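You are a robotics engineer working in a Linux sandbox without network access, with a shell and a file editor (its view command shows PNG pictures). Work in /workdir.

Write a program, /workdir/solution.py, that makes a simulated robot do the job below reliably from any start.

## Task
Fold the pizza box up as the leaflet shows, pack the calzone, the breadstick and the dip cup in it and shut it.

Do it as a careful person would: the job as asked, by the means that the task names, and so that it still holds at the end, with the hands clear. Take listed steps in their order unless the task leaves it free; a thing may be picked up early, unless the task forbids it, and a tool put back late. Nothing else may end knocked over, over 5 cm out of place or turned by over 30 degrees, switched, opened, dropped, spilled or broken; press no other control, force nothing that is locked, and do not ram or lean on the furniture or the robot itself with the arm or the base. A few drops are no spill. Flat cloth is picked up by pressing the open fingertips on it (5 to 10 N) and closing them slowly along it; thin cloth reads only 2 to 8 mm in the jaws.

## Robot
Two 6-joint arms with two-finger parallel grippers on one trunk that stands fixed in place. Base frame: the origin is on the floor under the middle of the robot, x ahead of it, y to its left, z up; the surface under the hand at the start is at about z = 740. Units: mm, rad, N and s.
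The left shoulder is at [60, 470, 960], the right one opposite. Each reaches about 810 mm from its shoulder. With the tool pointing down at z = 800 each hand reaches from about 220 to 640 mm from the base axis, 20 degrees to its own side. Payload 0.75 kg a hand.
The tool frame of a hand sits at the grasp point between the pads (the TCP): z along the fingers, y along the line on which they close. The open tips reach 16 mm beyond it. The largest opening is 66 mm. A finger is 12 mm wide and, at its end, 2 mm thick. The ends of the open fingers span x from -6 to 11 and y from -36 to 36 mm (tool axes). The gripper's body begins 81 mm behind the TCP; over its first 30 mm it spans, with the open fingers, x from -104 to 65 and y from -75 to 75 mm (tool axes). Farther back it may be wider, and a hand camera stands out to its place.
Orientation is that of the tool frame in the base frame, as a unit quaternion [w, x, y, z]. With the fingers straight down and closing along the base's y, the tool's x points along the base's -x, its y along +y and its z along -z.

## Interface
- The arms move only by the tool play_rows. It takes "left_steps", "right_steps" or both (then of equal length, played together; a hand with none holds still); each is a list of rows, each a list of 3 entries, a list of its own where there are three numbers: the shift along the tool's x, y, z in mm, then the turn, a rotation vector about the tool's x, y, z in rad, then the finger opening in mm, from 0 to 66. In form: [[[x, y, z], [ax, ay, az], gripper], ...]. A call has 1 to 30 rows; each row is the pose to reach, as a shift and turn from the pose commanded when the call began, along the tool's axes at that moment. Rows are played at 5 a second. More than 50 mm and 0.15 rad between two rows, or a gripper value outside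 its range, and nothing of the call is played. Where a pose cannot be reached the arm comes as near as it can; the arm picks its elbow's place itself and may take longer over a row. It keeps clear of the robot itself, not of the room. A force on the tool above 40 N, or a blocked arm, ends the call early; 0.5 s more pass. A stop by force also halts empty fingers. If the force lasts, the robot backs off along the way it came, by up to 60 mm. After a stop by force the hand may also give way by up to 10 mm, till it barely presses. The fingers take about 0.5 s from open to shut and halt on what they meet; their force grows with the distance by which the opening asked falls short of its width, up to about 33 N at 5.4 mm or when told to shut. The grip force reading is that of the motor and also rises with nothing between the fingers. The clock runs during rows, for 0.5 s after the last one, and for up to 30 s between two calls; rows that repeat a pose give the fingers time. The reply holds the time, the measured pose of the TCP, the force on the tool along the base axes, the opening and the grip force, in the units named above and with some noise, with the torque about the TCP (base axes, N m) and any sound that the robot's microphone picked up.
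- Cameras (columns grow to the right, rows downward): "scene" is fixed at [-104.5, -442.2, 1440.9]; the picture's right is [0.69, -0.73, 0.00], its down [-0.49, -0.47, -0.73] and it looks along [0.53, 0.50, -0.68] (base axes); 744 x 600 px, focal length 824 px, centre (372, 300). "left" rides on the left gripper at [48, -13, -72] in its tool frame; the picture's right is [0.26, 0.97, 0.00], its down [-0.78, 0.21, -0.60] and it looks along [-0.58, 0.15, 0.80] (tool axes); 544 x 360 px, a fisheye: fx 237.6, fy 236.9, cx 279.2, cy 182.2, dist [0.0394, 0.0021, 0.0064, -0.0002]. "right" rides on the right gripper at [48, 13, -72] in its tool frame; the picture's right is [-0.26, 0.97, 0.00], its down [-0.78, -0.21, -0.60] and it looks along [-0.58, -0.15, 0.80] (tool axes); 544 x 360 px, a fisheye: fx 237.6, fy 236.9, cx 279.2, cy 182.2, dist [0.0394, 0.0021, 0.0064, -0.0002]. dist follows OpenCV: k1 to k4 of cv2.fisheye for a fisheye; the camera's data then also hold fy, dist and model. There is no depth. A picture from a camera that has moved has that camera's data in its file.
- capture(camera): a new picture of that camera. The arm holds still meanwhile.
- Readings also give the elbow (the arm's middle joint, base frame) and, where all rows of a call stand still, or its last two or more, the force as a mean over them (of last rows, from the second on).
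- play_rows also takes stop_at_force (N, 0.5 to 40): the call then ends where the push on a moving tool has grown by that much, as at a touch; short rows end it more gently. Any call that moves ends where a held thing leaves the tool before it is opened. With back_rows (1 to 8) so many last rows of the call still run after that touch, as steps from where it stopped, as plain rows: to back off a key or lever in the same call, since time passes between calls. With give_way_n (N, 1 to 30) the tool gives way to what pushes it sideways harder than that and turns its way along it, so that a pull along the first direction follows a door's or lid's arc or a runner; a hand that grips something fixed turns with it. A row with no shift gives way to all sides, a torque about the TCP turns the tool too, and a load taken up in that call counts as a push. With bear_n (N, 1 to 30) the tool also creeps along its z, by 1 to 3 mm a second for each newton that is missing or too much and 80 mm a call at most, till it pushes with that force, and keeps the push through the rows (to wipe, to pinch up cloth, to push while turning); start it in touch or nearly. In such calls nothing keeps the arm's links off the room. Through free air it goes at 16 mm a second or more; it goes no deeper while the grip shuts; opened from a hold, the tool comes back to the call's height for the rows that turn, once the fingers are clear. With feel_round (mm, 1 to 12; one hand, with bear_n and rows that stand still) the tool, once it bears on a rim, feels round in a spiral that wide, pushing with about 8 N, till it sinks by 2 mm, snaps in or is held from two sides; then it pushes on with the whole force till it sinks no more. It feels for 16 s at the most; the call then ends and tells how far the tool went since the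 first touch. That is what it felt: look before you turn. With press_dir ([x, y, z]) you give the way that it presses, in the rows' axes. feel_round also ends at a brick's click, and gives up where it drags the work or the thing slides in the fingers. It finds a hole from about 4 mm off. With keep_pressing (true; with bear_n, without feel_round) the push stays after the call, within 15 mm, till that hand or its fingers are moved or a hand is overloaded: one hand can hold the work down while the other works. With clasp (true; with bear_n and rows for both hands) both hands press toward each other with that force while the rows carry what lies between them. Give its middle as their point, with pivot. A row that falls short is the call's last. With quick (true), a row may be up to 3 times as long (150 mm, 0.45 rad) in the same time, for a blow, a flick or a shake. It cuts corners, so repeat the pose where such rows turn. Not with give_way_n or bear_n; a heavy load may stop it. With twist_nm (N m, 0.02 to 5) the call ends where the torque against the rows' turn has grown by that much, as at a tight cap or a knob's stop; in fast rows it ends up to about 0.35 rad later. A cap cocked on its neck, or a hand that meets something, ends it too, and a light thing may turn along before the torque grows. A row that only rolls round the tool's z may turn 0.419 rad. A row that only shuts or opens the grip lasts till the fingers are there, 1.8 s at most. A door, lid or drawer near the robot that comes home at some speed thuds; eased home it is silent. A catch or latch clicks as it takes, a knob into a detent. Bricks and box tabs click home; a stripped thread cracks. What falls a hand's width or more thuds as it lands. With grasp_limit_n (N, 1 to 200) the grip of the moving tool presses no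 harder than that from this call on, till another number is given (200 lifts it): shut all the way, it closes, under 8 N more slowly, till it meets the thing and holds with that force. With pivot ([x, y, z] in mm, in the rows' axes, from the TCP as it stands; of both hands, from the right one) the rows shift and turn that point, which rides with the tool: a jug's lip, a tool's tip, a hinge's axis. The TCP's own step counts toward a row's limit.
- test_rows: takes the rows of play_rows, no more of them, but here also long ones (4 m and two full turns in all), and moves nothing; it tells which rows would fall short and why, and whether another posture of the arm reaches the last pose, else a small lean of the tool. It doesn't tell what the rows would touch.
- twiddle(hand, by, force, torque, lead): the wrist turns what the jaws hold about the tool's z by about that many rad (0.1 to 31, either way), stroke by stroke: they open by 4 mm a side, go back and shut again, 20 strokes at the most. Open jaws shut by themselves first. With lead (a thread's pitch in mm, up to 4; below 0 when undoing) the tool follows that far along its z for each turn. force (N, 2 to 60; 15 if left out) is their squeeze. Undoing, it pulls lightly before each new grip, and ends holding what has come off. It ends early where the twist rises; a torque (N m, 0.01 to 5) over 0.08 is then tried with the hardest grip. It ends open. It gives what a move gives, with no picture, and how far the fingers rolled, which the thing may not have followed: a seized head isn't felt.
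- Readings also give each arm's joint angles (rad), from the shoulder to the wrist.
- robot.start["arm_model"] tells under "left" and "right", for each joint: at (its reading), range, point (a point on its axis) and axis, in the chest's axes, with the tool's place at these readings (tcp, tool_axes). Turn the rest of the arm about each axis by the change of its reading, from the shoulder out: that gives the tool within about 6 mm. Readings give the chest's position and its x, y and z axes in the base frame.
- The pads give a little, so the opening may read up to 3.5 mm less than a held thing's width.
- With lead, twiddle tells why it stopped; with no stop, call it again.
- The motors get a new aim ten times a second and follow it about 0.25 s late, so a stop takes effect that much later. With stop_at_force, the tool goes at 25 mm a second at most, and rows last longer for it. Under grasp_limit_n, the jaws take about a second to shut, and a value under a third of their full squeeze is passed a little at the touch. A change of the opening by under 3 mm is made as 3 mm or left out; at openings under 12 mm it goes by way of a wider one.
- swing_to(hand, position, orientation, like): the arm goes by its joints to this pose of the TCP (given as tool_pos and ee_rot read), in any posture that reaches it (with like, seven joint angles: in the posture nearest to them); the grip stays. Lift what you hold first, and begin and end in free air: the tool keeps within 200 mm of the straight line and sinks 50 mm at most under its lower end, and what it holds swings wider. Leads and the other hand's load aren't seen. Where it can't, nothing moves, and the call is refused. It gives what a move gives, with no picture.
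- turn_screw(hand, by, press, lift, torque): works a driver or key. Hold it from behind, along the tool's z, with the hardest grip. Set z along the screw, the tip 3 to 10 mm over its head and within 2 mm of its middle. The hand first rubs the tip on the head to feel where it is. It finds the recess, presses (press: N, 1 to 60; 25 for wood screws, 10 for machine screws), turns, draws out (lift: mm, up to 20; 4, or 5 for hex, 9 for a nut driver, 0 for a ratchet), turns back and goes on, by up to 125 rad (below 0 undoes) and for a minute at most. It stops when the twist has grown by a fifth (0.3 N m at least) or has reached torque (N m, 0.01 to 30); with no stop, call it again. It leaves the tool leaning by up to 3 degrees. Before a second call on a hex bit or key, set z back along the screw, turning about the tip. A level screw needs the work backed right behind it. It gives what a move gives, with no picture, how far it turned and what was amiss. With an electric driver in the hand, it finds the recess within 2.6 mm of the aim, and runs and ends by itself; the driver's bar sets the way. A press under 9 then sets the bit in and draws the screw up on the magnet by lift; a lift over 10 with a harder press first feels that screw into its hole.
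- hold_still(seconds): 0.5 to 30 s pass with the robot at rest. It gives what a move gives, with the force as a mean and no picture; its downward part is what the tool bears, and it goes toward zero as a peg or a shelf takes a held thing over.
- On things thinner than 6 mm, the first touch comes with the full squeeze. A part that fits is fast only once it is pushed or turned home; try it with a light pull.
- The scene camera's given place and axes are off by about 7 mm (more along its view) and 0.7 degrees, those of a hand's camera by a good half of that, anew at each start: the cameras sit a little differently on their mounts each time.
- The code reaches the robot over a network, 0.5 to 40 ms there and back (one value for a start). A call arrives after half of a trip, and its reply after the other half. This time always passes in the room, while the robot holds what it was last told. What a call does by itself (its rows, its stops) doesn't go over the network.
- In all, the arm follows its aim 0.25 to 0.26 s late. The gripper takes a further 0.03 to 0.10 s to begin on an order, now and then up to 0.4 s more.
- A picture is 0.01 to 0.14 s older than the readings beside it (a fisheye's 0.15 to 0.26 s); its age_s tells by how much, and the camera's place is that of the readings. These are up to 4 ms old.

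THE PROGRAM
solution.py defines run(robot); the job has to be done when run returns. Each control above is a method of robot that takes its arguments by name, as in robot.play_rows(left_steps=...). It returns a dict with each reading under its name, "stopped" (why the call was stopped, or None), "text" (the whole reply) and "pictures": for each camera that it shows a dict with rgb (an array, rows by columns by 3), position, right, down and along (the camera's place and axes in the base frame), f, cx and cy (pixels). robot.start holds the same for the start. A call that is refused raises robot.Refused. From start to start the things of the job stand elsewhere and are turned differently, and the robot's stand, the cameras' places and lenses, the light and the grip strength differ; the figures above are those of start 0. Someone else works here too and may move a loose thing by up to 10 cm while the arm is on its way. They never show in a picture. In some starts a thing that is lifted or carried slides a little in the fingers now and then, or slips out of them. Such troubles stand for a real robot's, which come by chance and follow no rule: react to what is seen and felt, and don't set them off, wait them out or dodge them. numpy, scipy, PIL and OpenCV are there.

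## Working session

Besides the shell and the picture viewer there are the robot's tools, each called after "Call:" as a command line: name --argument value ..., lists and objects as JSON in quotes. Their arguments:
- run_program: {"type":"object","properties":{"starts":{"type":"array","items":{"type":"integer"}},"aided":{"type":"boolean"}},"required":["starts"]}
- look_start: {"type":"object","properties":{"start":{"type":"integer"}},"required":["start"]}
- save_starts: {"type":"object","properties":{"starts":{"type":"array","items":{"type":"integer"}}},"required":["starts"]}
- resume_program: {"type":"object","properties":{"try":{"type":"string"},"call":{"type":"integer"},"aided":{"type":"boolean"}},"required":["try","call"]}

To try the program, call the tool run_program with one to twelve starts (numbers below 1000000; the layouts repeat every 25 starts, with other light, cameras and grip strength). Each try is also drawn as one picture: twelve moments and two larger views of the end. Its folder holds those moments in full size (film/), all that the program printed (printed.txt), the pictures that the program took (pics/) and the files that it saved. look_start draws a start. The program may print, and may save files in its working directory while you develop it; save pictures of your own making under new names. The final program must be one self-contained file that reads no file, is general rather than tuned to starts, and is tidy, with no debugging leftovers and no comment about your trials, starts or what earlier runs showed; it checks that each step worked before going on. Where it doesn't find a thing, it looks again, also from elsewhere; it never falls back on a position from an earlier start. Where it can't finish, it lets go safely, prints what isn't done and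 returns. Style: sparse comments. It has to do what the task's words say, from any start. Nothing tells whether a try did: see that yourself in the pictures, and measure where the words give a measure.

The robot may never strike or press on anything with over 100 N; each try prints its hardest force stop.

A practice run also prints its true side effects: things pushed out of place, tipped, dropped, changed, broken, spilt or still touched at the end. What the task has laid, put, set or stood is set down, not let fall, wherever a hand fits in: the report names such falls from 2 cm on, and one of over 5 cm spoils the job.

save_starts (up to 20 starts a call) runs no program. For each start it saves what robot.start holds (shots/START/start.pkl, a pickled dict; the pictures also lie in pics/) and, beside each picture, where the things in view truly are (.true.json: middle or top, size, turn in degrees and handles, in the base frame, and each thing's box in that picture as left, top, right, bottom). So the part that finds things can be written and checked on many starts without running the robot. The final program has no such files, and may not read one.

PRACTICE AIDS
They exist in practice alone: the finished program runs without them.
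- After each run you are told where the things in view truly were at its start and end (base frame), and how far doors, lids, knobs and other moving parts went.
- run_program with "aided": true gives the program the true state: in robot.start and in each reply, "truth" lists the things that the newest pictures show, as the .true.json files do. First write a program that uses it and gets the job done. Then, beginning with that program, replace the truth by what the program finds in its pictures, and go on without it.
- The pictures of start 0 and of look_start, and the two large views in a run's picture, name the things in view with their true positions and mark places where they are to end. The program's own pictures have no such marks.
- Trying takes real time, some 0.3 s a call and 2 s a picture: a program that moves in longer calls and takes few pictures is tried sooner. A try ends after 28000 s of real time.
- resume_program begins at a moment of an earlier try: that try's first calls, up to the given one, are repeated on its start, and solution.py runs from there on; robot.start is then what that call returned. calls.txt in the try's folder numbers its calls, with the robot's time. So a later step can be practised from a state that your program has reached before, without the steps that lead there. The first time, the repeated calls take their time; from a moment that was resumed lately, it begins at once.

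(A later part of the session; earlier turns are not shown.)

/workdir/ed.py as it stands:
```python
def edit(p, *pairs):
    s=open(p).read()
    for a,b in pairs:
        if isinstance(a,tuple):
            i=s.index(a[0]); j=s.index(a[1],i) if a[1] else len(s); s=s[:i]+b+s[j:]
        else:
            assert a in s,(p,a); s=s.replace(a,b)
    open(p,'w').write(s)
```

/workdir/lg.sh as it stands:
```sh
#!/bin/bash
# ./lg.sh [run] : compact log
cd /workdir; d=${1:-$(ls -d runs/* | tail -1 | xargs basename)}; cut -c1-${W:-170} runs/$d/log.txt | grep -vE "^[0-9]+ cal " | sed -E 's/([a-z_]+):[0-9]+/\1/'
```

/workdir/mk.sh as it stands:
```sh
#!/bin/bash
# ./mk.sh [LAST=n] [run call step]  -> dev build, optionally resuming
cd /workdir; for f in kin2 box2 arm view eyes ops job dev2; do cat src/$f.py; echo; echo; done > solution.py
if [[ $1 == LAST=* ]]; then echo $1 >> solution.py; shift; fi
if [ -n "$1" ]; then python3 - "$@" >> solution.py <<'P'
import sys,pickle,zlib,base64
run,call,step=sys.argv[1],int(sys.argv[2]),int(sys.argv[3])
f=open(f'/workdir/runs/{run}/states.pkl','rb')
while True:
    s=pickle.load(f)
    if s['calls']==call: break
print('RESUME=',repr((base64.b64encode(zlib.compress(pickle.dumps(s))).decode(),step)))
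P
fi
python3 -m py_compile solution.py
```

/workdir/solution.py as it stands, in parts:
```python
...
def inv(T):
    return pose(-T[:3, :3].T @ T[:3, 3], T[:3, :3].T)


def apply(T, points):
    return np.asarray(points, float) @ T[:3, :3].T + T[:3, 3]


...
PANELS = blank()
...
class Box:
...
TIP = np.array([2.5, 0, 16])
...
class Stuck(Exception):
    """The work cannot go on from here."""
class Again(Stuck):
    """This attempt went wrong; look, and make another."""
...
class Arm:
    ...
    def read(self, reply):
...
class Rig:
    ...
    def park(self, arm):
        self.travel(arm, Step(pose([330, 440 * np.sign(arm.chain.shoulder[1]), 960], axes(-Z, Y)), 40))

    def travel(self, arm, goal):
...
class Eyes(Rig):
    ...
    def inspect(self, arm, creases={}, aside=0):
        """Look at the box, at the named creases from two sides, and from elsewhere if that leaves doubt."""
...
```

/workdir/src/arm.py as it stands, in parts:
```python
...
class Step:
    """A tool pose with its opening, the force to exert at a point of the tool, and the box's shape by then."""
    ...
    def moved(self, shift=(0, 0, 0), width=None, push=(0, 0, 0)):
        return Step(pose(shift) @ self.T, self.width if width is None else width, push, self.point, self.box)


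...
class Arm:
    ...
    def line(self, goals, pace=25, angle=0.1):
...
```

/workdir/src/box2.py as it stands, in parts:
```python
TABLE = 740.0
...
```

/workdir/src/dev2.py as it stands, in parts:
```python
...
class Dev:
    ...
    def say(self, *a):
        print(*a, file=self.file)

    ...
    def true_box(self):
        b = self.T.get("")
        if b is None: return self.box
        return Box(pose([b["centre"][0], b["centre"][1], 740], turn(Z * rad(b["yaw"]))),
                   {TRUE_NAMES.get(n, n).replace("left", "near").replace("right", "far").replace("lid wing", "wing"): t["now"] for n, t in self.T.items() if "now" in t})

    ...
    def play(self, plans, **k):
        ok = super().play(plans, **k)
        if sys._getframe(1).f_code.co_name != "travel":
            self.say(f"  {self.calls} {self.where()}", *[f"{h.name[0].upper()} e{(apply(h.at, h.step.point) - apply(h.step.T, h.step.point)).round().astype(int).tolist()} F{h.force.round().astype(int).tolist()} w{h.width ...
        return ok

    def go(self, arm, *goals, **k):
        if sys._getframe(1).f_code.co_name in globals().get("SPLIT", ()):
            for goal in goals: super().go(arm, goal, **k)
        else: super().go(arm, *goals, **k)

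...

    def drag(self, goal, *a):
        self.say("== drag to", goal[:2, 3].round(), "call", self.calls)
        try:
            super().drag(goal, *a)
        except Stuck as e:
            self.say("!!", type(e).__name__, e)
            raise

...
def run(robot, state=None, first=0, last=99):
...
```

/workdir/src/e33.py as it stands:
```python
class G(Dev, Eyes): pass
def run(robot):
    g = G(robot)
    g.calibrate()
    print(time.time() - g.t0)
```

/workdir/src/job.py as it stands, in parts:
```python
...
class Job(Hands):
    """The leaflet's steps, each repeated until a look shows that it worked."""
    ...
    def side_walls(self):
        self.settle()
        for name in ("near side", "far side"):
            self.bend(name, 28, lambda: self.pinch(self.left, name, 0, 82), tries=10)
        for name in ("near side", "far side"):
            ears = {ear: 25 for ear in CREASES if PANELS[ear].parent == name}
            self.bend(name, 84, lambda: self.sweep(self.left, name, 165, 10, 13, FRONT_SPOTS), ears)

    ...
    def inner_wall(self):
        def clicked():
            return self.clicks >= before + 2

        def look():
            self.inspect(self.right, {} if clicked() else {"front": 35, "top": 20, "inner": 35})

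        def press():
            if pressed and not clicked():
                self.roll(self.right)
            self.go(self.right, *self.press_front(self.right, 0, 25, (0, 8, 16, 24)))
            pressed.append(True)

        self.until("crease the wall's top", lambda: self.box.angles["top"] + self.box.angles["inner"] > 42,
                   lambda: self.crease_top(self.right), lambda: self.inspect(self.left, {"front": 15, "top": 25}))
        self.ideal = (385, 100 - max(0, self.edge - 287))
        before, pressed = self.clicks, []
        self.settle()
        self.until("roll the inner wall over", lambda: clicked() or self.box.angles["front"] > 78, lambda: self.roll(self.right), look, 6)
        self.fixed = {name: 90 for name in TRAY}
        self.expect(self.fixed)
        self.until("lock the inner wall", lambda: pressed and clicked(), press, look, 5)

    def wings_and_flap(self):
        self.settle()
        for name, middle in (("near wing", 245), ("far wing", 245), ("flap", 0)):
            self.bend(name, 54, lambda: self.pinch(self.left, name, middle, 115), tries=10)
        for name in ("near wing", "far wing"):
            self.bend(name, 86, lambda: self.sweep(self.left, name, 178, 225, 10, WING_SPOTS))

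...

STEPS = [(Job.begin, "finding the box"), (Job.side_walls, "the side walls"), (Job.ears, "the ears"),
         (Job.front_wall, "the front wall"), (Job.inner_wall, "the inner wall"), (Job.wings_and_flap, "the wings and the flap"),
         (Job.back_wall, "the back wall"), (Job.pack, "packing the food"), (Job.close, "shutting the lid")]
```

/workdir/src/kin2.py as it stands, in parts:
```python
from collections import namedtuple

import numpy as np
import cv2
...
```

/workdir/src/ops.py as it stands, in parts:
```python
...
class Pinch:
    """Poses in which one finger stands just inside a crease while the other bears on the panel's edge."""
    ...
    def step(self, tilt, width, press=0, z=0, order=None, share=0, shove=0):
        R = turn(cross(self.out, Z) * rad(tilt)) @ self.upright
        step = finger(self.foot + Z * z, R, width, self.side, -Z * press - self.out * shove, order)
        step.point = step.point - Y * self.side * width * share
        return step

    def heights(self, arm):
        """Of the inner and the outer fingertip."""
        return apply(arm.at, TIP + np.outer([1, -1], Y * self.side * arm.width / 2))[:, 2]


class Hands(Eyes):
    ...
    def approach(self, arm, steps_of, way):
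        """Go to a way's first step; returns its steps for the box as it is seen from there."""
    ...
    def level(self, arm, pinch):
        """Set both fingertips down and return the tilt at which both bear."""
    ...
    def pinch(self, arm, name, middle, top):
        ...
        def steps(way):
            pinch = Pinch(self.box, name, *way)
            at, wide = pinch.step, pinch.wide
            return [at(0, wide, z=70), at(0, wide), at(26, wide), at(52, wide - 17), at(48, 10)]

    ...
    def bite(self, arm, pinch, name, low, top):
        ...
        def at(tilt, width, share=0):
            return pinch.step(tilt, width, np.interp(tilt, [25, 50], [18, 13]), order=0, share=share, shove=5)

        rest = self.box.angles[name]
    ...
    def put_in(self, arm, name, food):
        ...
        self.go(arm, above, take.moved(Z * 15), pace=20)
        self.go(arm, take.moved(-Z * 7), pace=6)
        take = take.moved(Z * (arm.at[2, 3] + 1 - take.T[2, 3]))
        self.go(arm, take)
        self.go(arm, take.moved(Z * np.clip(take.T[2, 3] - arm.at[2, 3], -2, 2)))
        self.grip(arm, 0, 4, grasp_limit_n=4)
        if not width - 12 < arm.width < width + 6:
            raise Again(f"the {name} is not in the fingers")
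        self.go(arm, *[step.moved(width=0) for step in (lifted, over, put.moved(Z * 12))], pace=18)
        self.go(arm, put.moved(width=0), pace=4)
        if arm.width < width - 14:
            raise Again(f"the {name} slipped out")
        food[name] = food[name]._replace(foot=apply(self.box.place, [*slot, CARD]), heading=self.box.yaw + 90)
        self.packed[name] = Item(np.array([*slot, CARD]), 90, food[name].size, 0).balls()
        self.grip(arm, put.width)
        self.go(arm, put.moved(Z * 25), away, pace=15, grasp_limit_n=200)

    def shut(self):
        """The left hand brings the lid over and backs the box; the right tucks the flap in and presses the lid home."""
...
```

```bash
cd /workdir && W=150 ./lg.sh 081_start24 | awk '/fold the far wing/{n++} n==1||n==2||n==6' | head -50
```

```text
== fold the far wing call 423 t 1176
425 glance l 116/120 s0 d=[4,4] 0 
  426 level L e[-1,0,0] F[1,0,2] w60.6/0 
  427 level L e[-1,0,2] F[-6,2,19] w60.8/0 
  428 level L e[0,0,1] F[-7,4,18] w60.1/0 
  429 level L e[0,0,0] F[3,-2,13] w59.9/0 
  430 bite L e[0,0,0] F[6,-1,13] w51.5/8 @=381,98,0
  431 bite L e[-9,0,-4] F[1,-2,14] w26.6/0 @=382,98,-1
  432 pinch L e[1,0,1] F[3,-1,3] w31.5/0 @=381,98,-1
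  433 pinch L e[1,-1,0] F[0,0,-4] w59.8/0 @=381,98,0
!! Again the finger slid off the edge
  434 back_off L e[1,-1,1] F[-6,2,2] w65.8/0 
  435 back_off L e[0,0,0] F[1,0,-5] w65.8/0 
439 inspect l 201/204 s0 d=[4,2] 0 fw=-0/0
== fold the far wing call 439 t 1206
441 glance l 113/114 s0 d=[3,4] 0 
  442 level L e[1,1,0] F[2,0,2] w59.8/0 
  443 level L e[1,1,2] F[-2,1,22] w60.1/1 
  444 level L e[2,1,2] F[-5,2,16] w59.6/0 
  445 level L e[1,1,0] F[9,-2,12] w59.8/0 
  446 bite L e[1,0,0] F[11,-2,15] w50.3/8 
  447 bite L e[-9,0,-4] F[-2,0,15] w21.0/0 @=382,99,0 fw=2
  448 pinch L e[0,0,1] F[-2,1,5] w25.1/0 @=381,99,0
  449 pinch L e[1,1,1] F[0,0,-5] w59.9/0 @=380,98,0
!! Again the finger slid off the edge
  450 back_off L e[1,0,1] F[-8,4,0] w65.9/0 
  451 back_off L e[2,0,0] F[2,0,-5] w65.9/0 
456 inspect l 185/185 s0 d=[4,2] 1 fw=2/2
== fold the far wing call 506 t 1339
508 glance l 116/118 s0 d=[3,3] 1 
  509 level L e[1,1,1] F[2,0,4] w59.8/0 
  510 level L e[1,1,2] F[0,0,21] w60.1/0 
  511 level L e[2,1,2] F[-5,2,17] w59.4/0 
  512 level L e[1,0,0] F[7,-3,13] w59.6/0 
  513 bite L e[1,0,0] F[6,0,14] w50.0/8 
  514 bite L e[0,0,0] F[5,0,18] w38.8/12 @=376,97,5 fw=56
  515 bite L e[3,1,3] F[2,3,12] w36.0/13 @=375,97,5 fw=32
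  516 bite L e[1,1,1] F[-3,0,14] w39.1/0 fw=24
  517 bite L e[0,1,0] F[-6,2,16] w60.3/0 @=375,96,5 fw=23
  518 bite L e[-4,0,0] F[3,-2,19] w38.4/9 
  519 bite L e[-1,0,0] F[8,-2,18] w38.4/12 fw=24
  520 bite L e[0,-2,3] F[-1,-1,26] w35.4/13 fw=75
  521 bite L e[0,-1,2] F[-5,3,16] w34.0/13 fw=51
  522 bite L e[0,-1,1] F[-5,2,17] w39.6/4 fw=37
  523 bite L e[-2,-2,0] F[-6,1,18] w60.1/0 @=374,96,5 fw=32
  524 bite L e[-8,-1,0] F[1,1,20] w35.6/5 @=373,96,6
  525 bite L e[-10,-2,0] F[-1,0,24] w25.9/7 fw=50
  STOP bite stopped in row 10 (left hand): the force on the tool passed its limit at 40 N (the readings are from after the [-2.  0. -0.] [-0. -0.
  528 bite L e[0,0,0] F[2,-2,-3] w3.1/13 @=375,98,5 fw=129
  529 pinch L e[1,0,2] F[1,-1,-4] w3.9/6 @=375,98,5 tilt1 fw=128
```

```bash
cd /workdir && grep -n "^==" runs/081_start1/log.txt | head -12; cat > src/e40.py <<'E'
def exp(g):
    arm, name = g.left, "far side"
    base = dict(side=1, dlow=0, press=18, sq=14, pre=0, shove=5, share=0.3, depth=8)
    V = [{}, dict(side=-1), dict(pre=3), dict(pre=3, sq=20, press=25), dict(dlow=-0.8), dict(dlow=-1.6, share=0.5), dict(dlow=0.8), dict(press=26),
         dict(shove=0), dict(shove=10), dict(pre=3, sq=10), dict(pre=3, dlow=-0.8), dict(share=0.6), dict(press=12), {}]
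    for v in V:
        p = base | v
        steps = lambda way: [Pinch(g.box, name, *way).step(0, 66, z=70)]
        way = (0, 0, p["side"])
        g.approach(arm, steps, way)
        pinch = Pinch(g.box, name, *way)
        low = g.level(arm, pinch) + p["dlow"]
        at = lambda tilt, width, share=0: pinch.step(tilt, width, p["press"], order=0, share=share, shove=p["shove"])
        out = []
        def note(): out.append(f"{g.true_box().angles[name]:.1f}/{arm.width:.1f}/{arm.squeeze:.0f}")
        g.play({arm: [at(low, 58, p["share"])] * 6}, grasp_limit_n=7); note()
        h = pinch.heights(arm) - TABLE
        w = arm.width
        if p["pre"]: g.play({arm: [at(low, w, p["share"])] * p["pre"]}, grasp_limit_n=p["sq"]); note()
        path = [at(low, w, 0.15), at(6, w - 1)]
        g.play({arm: path[:1] + arm.line(path, angle=0.12)}, grasp_limit_n=p["sq"]); note()
        h2 = pinch.heights(arm) - TABLE
        for _ in range(3):
            if arm.width < 45: break
            g.play({arm: [arm.step]}); note()
        g.say("RESULT", v, f"low {low:.1f}", h, h2, *out)
        free = Step(arm.at, min(66, arm.width + 5))
        g.play({arm: [free]})
        g.go(arm, free.moved(Z * 9), pinch.step(0, pinch.wide, z=12), pinch.step(0, pinch.wide, z=75))
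        g.say("RESULT   rest", g.true_box().angles[name])
        if g.true_box().angles[name] > 4: break
STEPS[1] = (exp, "exp")
LAST = 2
E
```

```text
20:== drag to [385. 215.] call 36
35:== drag to [385. 215.] call 54
44:== fold the near side call 67 t 212
58:== fold the near side call 84 t 249
76:== fold the far side call 106 t 300
90:== fold the far side call 123 t 333
104:== fold the far side call 139 t 360
118:== fold the far side call 155 t 390
137:== fold the far side call 177 t 433
155:== fold the near side call 198 t 480
170:== fold the far side call 218 t 542
183:== fold the near back ear call 233 t 591
```

```bash
cd /workdir && ./mk.sh 081_start1 106 1 && cat src/e40.py >> solution.py && python3 -m py_compile solution.py
```

```text
(no output)
```

Call:
resume_program --try "runs/081_start1" --call 106 --aided true

```text
start 1: the program ran to its end; ended at 357 s after 71 calls; force stops 0; side effects: none; picture: runs/084_start1/film.png
truly, at the start (base frame, mm): pizza box middle [447.0, 127.0, 741.0], turned 39.0 degrees; calzone middle [373.0, -224.0, 761.0], turned -71.0 degrees; pizza box inside top [446.0, 128.0, 743.0], turned 39.0 degrees; breadstick middle [456.0, -206.0, 760.0], turned -84.0 degrees; dip cup middle [534.0, -190.0, 762.0], turned -68.0 degrees; pizza box left back ear middle [286.0, 147.0, 741.0], turned to 0.0 degrees (shut 90.0, open 0.0); pizza box left side middle [360.0, 56.0, 741.0], turned to 0.0 degrees (shut 90.0, open 0.0); pizza box back wall middle [373.0, 218.0, 741.0], turned to -0.0 degrees (shut 90.0, open 0.0); pizza box left lid wing middle [221.0, 243.0, 741.0], turned to 0.0 degrees (shut 90.0, open 0.0); pizza box lid middle [302.0, 305.0, 741.0], turned to -0.0 degrees (shut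 90.0, open 0.0); serving board middle [456.0, -206.0, 745.0], turned -78.0 degrees; pizza box right back ear middle [460.0, 288.0, 741.0], turned to 0.0 degrees (shut 90.0, open 0.0); pizza box left front ear middle [434.0, -35.0, 741.0], turned to -0.0 degrees (shut 90.0, open 0.0); pizza box right side middle [534.0, 197.0, 741.0], turned to -0.0 degrees (shut 90.0, open 0.0); pizza box front wall middle [521.0, 36.0, 741.0], turned to -0.0 degrees (shut 90.0, open 0.0); pizza box right lid wing middle [379.0, 372.0, 741.0], turned to 0.0 degrees (shut 90.0, open 0.0)
truly, at the end (base frame, mm): pizza box middle [373.0, 213.0, 742.0], turned 4.0 degrees; calzone middle [373.0, -224.0, 761.0], turned -71.0 degrees; pizza box inside top [372.0, 215.0, 743.0], turned 4.0 degrees; breadstick middle [456.0, -206.0, 760.0], turned -84.0 degrees; dip cup middle [534.0, -190.0, 762.0], turned -68.0 degrees; pizza box right side middle [485.0, 220.0, 742.0], turned to 0.0 degrees (shut 90.0, open 0.0); pizza box right back ear middle [477.0, 337.0, 742.0], turned to 0.2 degrees (shut 90.0, open 0.0); pizza box right front ear middle [492.0, 103.0, 742.0], turned to 0.3 degrees (shut 90.0, open 0.0); pizza box back wall middle [365.0, 330.0, 742.0], turned to 0.0 degrees (shut 90.0, open 0.0); pizza box front wall middle [380.0, 96.0, 742.0], turned to 0.1 degrees (shut 90.0, open 0.0); pizza box wall top middle [382.0, 67.0, 742.0], turned to 0.1 degrees (shut 90.0, open 0.0); pizza box inner wall middle [384.0, 39.0, 742.0], turned to -0.0 degrees (shut 90.0, open 0.0); pizza box left side middle [266.0, 206.0, 757.0], turned to 36.7 degrees (shut 90.0, open 0.0); pizza box right lid wing middle [460.0, 452.0, 742.0], turned to 0.1 degrees (shut 90.0, open 0.0); pizza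 box left back ear middle [258.0, 323.0, 757.0], turned to 0.0 degrees (shut 90.0, open 0.0); pizza box left front ear middle [273.0, 89.0, 757.0], turned to 0.1 degrees (shut 90.0, open 0.0)
truly, parts that move: pizza box left back ear turns from 90 (shut) to 0 (open) degrees: 0 at the start, 0 to 0 on the way, 0 at the end; pizza box left side turns from 90 (shut) to 0 (open) degrees: 0 at the start, -0.1 to 77.1 on the way, 36.7 at the end; pizza box back wall turns from 90 (shut) to 0 (open) degrees: -0 at the start, -0.1 to 0.1 on the way, 0 at the end; pizza box left lid wing turns from 90 (shut) to 0 (open) degrees: 0 at the start, 0 to 0.1 on the way, 0.1 at the end; pizza box lid turns from 90 (shut) to 0 (open) degrees: -0 at the start, -0.1 to 0.1 on the way, -0 at the end; pizza box right back ear turns from 90 (shut) to 0 (open) degrees: 0 at the start, 0 to 0.2 on the way, 0.2 at the end; pizza box left front ear turns from 90 (shut) to 0 (open) degrees: -0 at the start, -0 to 1.7 on the way, 0.1 at the end; pizza box right side turns from 90 (shut) to 0 (open) degrees: -0 at the start, -0 to 9.9 on the way, 0 at the end
STUCK in exp the box has moved
177 calls 106 s @=373,213,4 ns=37 cal=[373,-224,761,-71,0] bre=[456,-206,760,-84,0] dip=[534,-190,762,-68,0] ser=[456,-206,745,-78,0]
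```

```bash
cd /workdir && grep RESULT runs/$(ls runs | tail -1)/log.txt | cut -c8-200
```

```text
{} low -2.3 [3.4 0.9] [3.3 8.6] 0.2/60.5/8 9.2/57.3/13 9.5/57.3/12 9.5/57.3/13 9.5/57.3/13
  rest 0.0
{'side': -1} low -2.3 [3.1 0.8] [3.4 8.8] 0.5/58.9/8 8.5/55.8/13 8.5/55.8/14 8.5/55.8/12 8.5/55.8/13
  rest 0.0
{'pre': 3} low -2.3 [3.1 0.4] [3.3 9.1] 0.1/58.9/6 0.1/58.9/14 9.8/58.5/13 9.9/58.5/13 9.9/58.5/13 9.9/58.5/13
  rest 0.0
{'pre': 3, 'sq': 20, 'press': 25} low -2.5 [3.1 0.7] [3.2 8.8] 0.6/60.1/8 0.5/60.1/17 9.8/59.7/16 9.9/59.7/17 9.9/59.7/16 9.9/59.7/17
  rest 0.0
{'dlow': -0.8} low -3.2 [3.2 0.3] [3.7 8. ] -0.0/52.3/5 8.4/45.6/13 8.6/45.6/13 8.6/45.6/14 8.6/45.6/14
  rest 0.0
```

```bash
cd /workdir && cat > src/e40.py <<'E'
def trial(g, name, across, v):
    arm = g.left
    p = dict(side=1, dlow=0, press=18, sq=14, pre=0, shove=5, share=0.3, stages=((6,), (12,), (18,), (24,)), ang=0.12) | v
    steps = lambda way: [Pinch(g.box, name, *way).step(0, 66, z=70)]
    way = (across, 0, p["side"])
    g.box = Box(g.true_box().place, g.box.angles)
    g.travel(arm, steps(way)[0])
    pinch = Pinch(g.box, name, *way)
    low = g.level(arm, pinch) + p["dlow"]
    at = lambda tilt, width, share=0: pinch.step(tilt, width, p["press"], order=0, share=share, shove=p["shove"])
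    out = []
    def note():
        a = apply(inv(g.true_box().place) @ arm.at, TIP + Y * pinch.side * arm.width / 2)
        out.append(f"{g.true_box().angles[name]:.0f}/w{arm.width:.1f}/{arm.squeeze:.0f}/A{(a - PANELS[name].hinge) @ PANELS[name].out:.0f},{a[2]:.1f}/F{arm.force[2]:.0f}")
    g.play({arm: [at(low, pinch.span + 7, p["share"])] * 6}, grasp_limit_n=7); note()
    w = arm.width
    if p["pre"]: g.play({arm: [at(low, w, p["share"])] * p["pre"]}, grasp_limit_n=p["sq"]); note()
    first = [at(low, w, 0.15)]
    for tilts in p["stages"]:
        path = first + [at(t, w - max(1, t / 8)) for t in tilts]
        g.play({arm: first + arm.line(path, angle=p["ang"])}, grasp_limit_n=p["sq"]); note(); first = []
        if arm.width < w - 16: break
    free = Step(arm.at, min(66, arm.width + 5))
    g.play({arm: [free]})
    g.go(arm, free.moved(Z * 9), pinch.step(0, pinch.wide, z=12), pinch.step(0, pinch.wide, z=75))
    g.say("RESULT", name, v, f"low {low:.1f}", *out, "rest", round(g.true_box().angles[name]))
    return g.true_box().angles[name] > 4
def exp(g):
    for name, across in (("far side", 0), ("far wing", 245), ("near wing", 245), ("flap", 0)):
        for v in ({"stages": ((6, 24),)}, {}, {}, dict(pre=3), dict(pre=3, sq=20, press=25)):
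            try:
                if trial(g, name, across, v): break
            except Stuck as e: g.say("RESULT", name, e); break
STEPS[1] = (exp, "exp")
LAST = 2
E
./mk.sh 081_start1 106 1 && cat src/e40.py >> solution.py
```

```text
(no output)
```

Call:
resume_program --try "runs/081_start1" --call 106 --aided true

```text
start 1: the program ran to its end; ended at 365 s after 56 calls; force stops 0; side effects: wp box lid is still touched; wp box flap is still touched; picture: runs/085_start1/film.png
truly, at the start (base frame, mm): pizza box middle [447.0, 127.0, 741.0], turned 39.0 degrees; calzone middle [373.0, -224.0, 761.0], turned -71.0 degrees; pizza box inside top [446.0, 128.0, 743.0], turned 39.0 degrees; breadstick middle [456.0, -206.0, 760.0], turned -84.0 degrees; dip cup middle [534.0, -190.0, 762.0], turned -68.0 degrees; pizza box left back ear middle [286.0, 147.0, 741.0], turned to 0.0 degrees (shut 90.0, open 0.0); pizza box left side middle [360.0, 56.0, 741.0], turned to 0.0 degrees (shut 90.0, open 0.0); pizza box back wall middle [373.0, 218.0, 741.0], turned to -0.0 degrees (shut 90.0, open 0.0); pizza box left lid wing middle [221.0, 243.0, 741.0], turned to 0.0 degrees (shut 90.0, open 0.0); pizza box lid middle [302.0, 305.0, 741.0], turned to -0.0 degrees (shut 90.0, open 0.0); serving board middle [456.0, -206.0, 745.0], turned -78.0 degrees; pizza box right back ear middle [460.0, 288.0, 741.0], turned to 0.0 degrees (shut 90.0, open 0.0); pizza box left front ear middle [434.0, -35.0, 741.0], turned to -0.0 degrees (shut 90.0, open 0.0); pizza box right side middle [534.0, 197.0, 741.0], turned to -0.0 degrees (shut 90.0, open 0.0); pizza box front wall middle [521.0, 36.0, 741.0], turned to -0.0 degrees (shut 90.0,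 open 0.0); pizza box right lid wing middle [379.0, 372.0, 741.0], turned to 0.0 degrees (shut 90.0, open 0.0)
truly, at the end (base frame, mm): pizza box middle [392.0, 215.0, 742.0], turned 4.0 degrees; calzone middle [373.0, -224.0, 761.0], turned -71.0 degrees; pizza box inside top [392.0, 217.0, 743.0], turned 4.0 degrees; breadstick middle [456.0, -206.0, 760.0], turned -84.0 degrees; dip cup middle [534.0, -190.0, 762.0], turned -68.0 degrees; pizza box lid flap middle [368.0, 551.0, 742.0], turned to 0.5 degrees (shut 90.0, open 0.0); pizza box lid middle [376.0, 444.0, 741.0], turned to 0.0 degrees (shut 90.0, open 0.0); scrap tray middle [370.0, 660.0, 751.0], turned -90.0 degrees; pizza box left lid wing middle [274.0, 440.0, 744.0], turned to 6.0 degrees (shut 90.0, open 0.0); pizza box right lid wing middle [477.0, 454.0, 744.0], turned to 5.8 degrees (shut 90.0, open 0.0); pizza box back wall middle [384.0, 332.0, 742.0], turned to -0.0 degrees (shut 90.0, open 0.0); pizza box left back ear middle [277.0, 324.0, 757.0], turned to 0.0 degrees (shut 90.0, open 0.0); pizza box right back ear middle [495.0, 339.0, 744.0], turned to 0.0 degrees (shut 90.0, open 0.0); serving board middle [456.0, -206.0, 745.0], turned -78.0 degrees; pizza box left side middle [285.0, 208.0, 757.0], turned to 36.8 degrees (shut 90.0, open 0.0); pizza box right side middle [503.0, 223.0, 744.0], turned to 6.5 degrees (shut 90.0, open 0.0)
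truly, parts that move: pizza box left back ear turns from 90 (shut) to 0 (open) degrees: 0 at the start, 0 to 0 on the way, 0 at the end; pizza box left side turns from 90 (shut) to 0 (open) degrees: 0 at the start, 0 to 37.3 on the way, 36.8 at the end; pizza box back wall turns from 90 (shut) to 0 (open) degrees: -0 at the start, -0 to -0 on the way, -0 at the end; pizza box left lid wing turns from 90 (shut) to 0 (open) degrees: 0 at the start, 0 to 6 on the way, 6 at the end; pizza box lid turns from 90 (shut) to 0 (open) degrees: -0 at the start, -0 to -0 on the way, 0 at the end; pizza box right back ear turns from 90 (shut) to 0 (open) degrees: 0 at the start, 0 to 0 on the way, 0 at the end; pizza box left front ear turns from 90 (shut) to 0 (open) degrees: -0 at the start, -0 to 0.1 on the way, 0.1 at the end; pizza box right side turns from 90 (shut) to 0 (open) degrees: -0 at the start, -0 to 26.4 on the way, 6.5 at the end
ALL DONE
162 calls 114 s @=392,215,4 ns=37 nw=6 fs=6 fw=6 cal=[373,-224,761,-71,0] bre=[456,-206,760,-84,0] dip=[534,-190,762,-68,0] ser=[456,-206,745,-78,0]
```

```bash
cd /workdir && grep RESULT runs/$(ls runs | tail -1)/log.txt | cut -c8-260;  W=150 ./lg.sh 081_start1 | sed -n 76,88p
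```

```text
far side {'stages': ((6, 24),)} low -2.4 0/w61.2/4/A-8,3.1/F15 3/w19.9/0/A-3,3.8/F12 rest 3
far side {} low -2.5 3/w58.9/4/A-6,3.2/F14 13/w54.6/13/A-3,3.3/F15 18/w51.9/12/A1,3.6/F14 20/w48.4/12/A4,3.7/F15 26/w48.4/12/A3,3.9/F14 rest 6
far wing {'stages': ((6, 24),)} low -2.4 0/w53.4/8/A-10,3.1/F14 0/w0.0/0/A-8,3.5/F5 rest 0
far wing {} low -2.5 0/w50.3/7/A-10,2.8/F15 10/w48.8/13/A-4,3.1/F14 17/w48.4/12/A-5,2.9/F14 6/w9.4/1/A-4,2.9/F18 rest 6
near wing {'stages': ((6, 24),)} low -2.5 0/w47.6/8/A-6,2.5/F25 6/w23.0/0/A-2,4.2/F5 rest 6
flap the left arm cannot reach [366. 547. 762.]
== fold the far side call 123 t 333
125 glance l 43/43 s0 d=[3,2] 0 
  126 level L e[0,0,0] F[2,0,3] w65.9/0 
  127 level L e[0,0,2] F[-4,3,20] w65.9/0 
  128 level L e[1,0,2] F[-6,4,18] w65.5/0 
  129 level L e[0,0,0] F[8,-4,13] w65.5/0 
  130 bite L e[0,0,0] F[9,-2,16] w58.1/8 
  131 bite L e[-10,-1,-4] F[-2,1,19] w30.8/0 @=398,213,3
  132 pinch L e[2,0,1] F[1,1,5] w34.7/0 
  133 pinch L e[-1,0,0] F[2,-1,-5] w65.9/0 @=393,214,3
!! Again the finger slid off the edge
  134 back_off L e[0,0,1] F[10,-7,-4] w65.9/0 
  135 back_off L e[-1,0,1] F[2,0,-3] w65.9/0 
```

```bash
cd /workdir && python3 - <<'E'
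s=open('src/e40.py').read()
s=s.replace("""for v in ({"stages": ((6, 24),)}, {}, {}, dict(pre=3), dict(pre=3, sq=20, press=25)):""","""for v in (dict(stages=((6, 24),), press=28), dict(press=28), dict(press=28, sq=11), dict(pre=3, sq=20, press=30)):""").replace(', ("flap", 0)','')
open('src/e40.py','w').write(s)
E
./mk.sh 081_start1 106 1 && cat src/e40.py >> solution.py
```

```text
(no output)
```

Call:
resume_program --try "runs/081_start1" --call 106 --aided true

```text
start 1: the program ran to its end; ended at 318 s after 29 calls; force stops 1, the hardest at 40 N; side effects: none; picture: runs/086_start1/film.png
truly, at the start (base frame, mm): pizza box middle [447.0, 127.0, 741.0], turned 39.0 degrees; calzone middle [373.0, -224.0, 761.0], turned -71.0 degrees; pizza box inside top [446.0, 128.0, 743.0], turned 39.0 degrees; breadstick middle [456.0, -206.0, 760.0], turned -84.0 degrees; dip cup middle [534.0, -190.0, 762.0], turned -68.0 degrees; pizza box left back ear middle [286.0, 147.0, 741.0], turned to 0.0 degrees (shut 90.0, open 0.0); pizza box left side middle [360.0, 56.0, 741.0], turned to 0.0 degrees (shut 90.0, open 0.0); pizza box back wall middle [373.0, 218.0, 741.0], turned to -0.0 degrees (shut 90.0, open 0.0); pizza box left lid wing middle [221.0, 243.0, 741.0], turned to 0.0 degrees (shut 90.0, open 0.0); pizza box lid middle [302.0, 305.0, 741.0], turned to -0.0 degrees (shut 90.0, open 0.0); serving board middle [456.0, -206.0, 745.0], turned -78.0 degrees; pizza box right back ear middle [460.0, 288.0, 741.0], turned to 0.0 degrees (shut 90.0, open 0.0); pizza box left front ear middle [434.0, -35.0, 741.0], turned to -0.0 degrees (shut 90.0, open 0.0); pizza box right side middle [534.0, 197.0, 741.0], turned to -0.0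 degrees (shut 90.0, open 0.0); pizza box front wall middle [521.0, 36.0, 741.0], turned to -0.0 degrees (shut 90.0, open 0.0); pizza box right lid wing middle [379.0, 372.0, 741.0], turned to 0.0 degrees (shut 90.0, open 0.0)
truly, at the end (base frame, mm): pizza box middle [403.0, 213.0, 742.0], turned 4.0 degrees; calzone middle [373.0, -224.0, 761.0], turned -71.0 degrees; pizza box inside top [403.0, 215.0, 743.0], turned 4.0 degrees; breadstick middle [456.0, -206.0, 760.0], turned -84.0 degrees; dip cup middle [534.0, -190.0, 762.0], turned -68.0 degrees; pizza box left lid wing middle [287.0, 439.0, 744.0], turned to 7.6 degrees (shut 90.0, open 0.0); pizza box lid middle [388.0, 442.0, 741.0], turned to 0.0 degrees (shut 90.0, open 0.0); pizza box left back ear middle [289.0, 323.0, 757.0], turned to 0.0 degrees (shut 90.0, open 0.0); pizza box lid flap middle [382.0, 549.0, 742.0], turned to 0.1 degrees (shut 90.0, open 0.0); pizza box back wall middle [396.0, 330.0, 742.0], turned to -0.0 degrees (shut 90.0, open 0.0); pizza box right lid wing middle [490.0, 452.0, 745.0], turned to 10.5 degrees (shut 90.0, open 0.0); scrap tray middle [370.0, 660.0, 751.0], turned -90.0 degrees; pizza box left side middle [296.0, 206.0, 757.0], turned to 37.0 degrees (shut 90.0, open 0.0); pizza box right back ear middle [507.0, 337.0, 746.0], turned to 0.0 degrees (shut 90.0, open 0.0); pizza box right side middle [515.0, 220.0, 746.0], turned to 10.1 degrees (shut 90.0, open 0.0); serving board middle [456.0, -206.0, 745.0], turned -78.0 degrees
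truly, parts that move: pizza box left back ear turns from 90 (shut) to 0 (open) degrees: 0 at the start, 0 to 0 on the way, 0 at the end; pizza box left side turns from 90 (shut) to 0 (open) degrees: 0 at the start, 0 to 37.3 on the way, 37 at the end; pizza box back wall turns from 90 (shut) to 0 (open) degrees: -0 at the start, -0 to -0 on the way, -0 at the end; pizza box left lid wing turns from 90 (shut) to 0 (open) degrees: 0 at the start, 0 to 7.6 on the way, 7.6 at the end; pizza box lid turns from 90 (shut) to 0 (open) degrees: -0 at the start, -0 to -0 on the way, 0 at the end; pizza box right back ear turns from 90 (shut) to 0 (open) degrees: 0 at the start, 0 to 0 on the way, 0 at the end; pizza box left front ear turns from 90 (shut) to 0 (open) degrees: -0 at the start, -0 to 0.1 on the way, 0.1 at the end; pizza box right side turns from 90 (shut) to 0 (open) degrees: -0 at the start, -0 to 31.7 on the way, 10.1 at the end
ALL DONE
135 calls 58 s @=403,213,4 ns=37 nw=8 fs=10 fw=10 cal=[373,-224,761,-71,0] bre=[456,-206,760,-84,0] dip=[534,-190,762,-68,0] ser=[456,-206,745,-78,0]
```

```bash
cd /workdir && grep RESULT runs/$(ls runs | tail -1)/log.txt | cut -c8-260
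```

```text
far side {'stages': ((6, 24),), 'press': 28} low -2.5 0/w61.2/6/A-8,3.1/F22 32/w58.9/12/A-8,3.6/F23 rest 10
far wing {'stages': ((6, 24),), 'press': 28} low -2.4 0/w52.6/8/A-8,2.9/F20 10/w0.8/0/A-7,3.3/F22 rest 10
near wing {'stages': ((6, 24),), 'press': 28} low -2.4 0/w45.6/8/A-5,2.7/F26 8/w44.9/0/A-2,4.7/F-5 rest 8
```

```bash
cd /workdir && python3 - <<'E'
from ed import edit
edit('src/ops.py',
("return [at(0, wide, z=70), at(0, wide), at(26, wide)","return [at(0, wide, z=70), at(-7, wide, z=3), at(26, wide)"),
("""            return pinch.step(tilt, width, np.interp(tilt, [25, 50], [18, 13]), order=0, share=share, shove=5)
""","""            press = np.interp(tilt, [25, 50], [18, 13]) if rest > 6 else 25 + 4 * pinch.out[0]
            return pinch.step(tilt, width, press, order=0, share=share, shove=5)
"""),
("""        self.go(arm, *[step.moved(width=0) for step in (lifted, over, put.moved(Z * 12))], pace=18)
        self.go(arm, put.moved(width=0), pace=4)
        if arm.width < width - 14:
            raise Again(f"the {name} slipped out")
""","""        for goals, pace in (([lifted, over], 18), ([put.moved(Z * 12)], 18), ([put], 4)):
            if not self.play({arm: arm.line([goal.moved(width=0) for goal in goals], pace)}) and arm.width > width - 14:
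                self.go(arm, goals[-1].moved(width=0), pace=pace)
            if arm.width < width - 14:
                raise Again(f"the {name} slipped out")
"""))
edit('src/job.py',
("""            return self.clicks >= before + 2
""","""            return self.clicks >= 2
"""),
("        before, pressed = self.clicks, []\n","        pressed = []\n"),
("0, 82), tries=10)","0, 82), tries=15)"),("middle, 115), tries=10)","middle, 115), tries=15)"),
("""

STEPS = [""","""
    def withdraw(self):
        \"\"\"Let go and take both hands away, as far as that can be done.\"\"\"
        for move in (self.back_off, lambda: self.park(self.right), lambda: self.park(self.left)):
            with suppress(Stuck, self.robot.Refused):
                move()

    def attempt(self, step):
        \"\"\"Do a step, with a fresh look and another go if it gets stuck; returns what stopped it, if anything.\"\"\"
        trouble = None
        for _ in range(3):
            try:
                if trouble and self.ideal is not None:
                    self.inspect(self.left, {name: 10 for name, angle in self.box.angles.items() if angle > 5})
                return step(self)
            except (Stuck, self.robot.Refused) as error:
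                trouble = error
                self.withdraw()
        return trouble


STEPS = ["""))
edit('src/kin2.py',("from collections import namedtuple\n","from collections import namedtuple\nfrom contextlib import suppress\n"))
open('src/main.py','w').write('''def run(robot):
    job = Job(robot)
    for done, (step, _) in enumerate(STEPS):
        trouble = job.attempt(step)
        if trouble:
            print(f"Stopped: {trouble}. Not done: {', '.join(what for _, what in STEPS[done:])}.")
            return
    job.withdraw()
    print("The box is folded, packed and shut.")
''')
edit('src/dev2.py',("""            step(g)
""","""            trouble = g.attempt(step)
            if trouble: raise Stuck(trouble)
        g.withdraw()
"""),("    def drag(self, goal, *a):","""    def withdraw(self):
        self.say("!! withdraw", sys.exc_info()[1])
        super().withdraw()

    def drag(self, goal, *a):"""))
E
./mk.sh && echo 'MAXCALL=1100' >> solution.py
```

```text
(no output)
```

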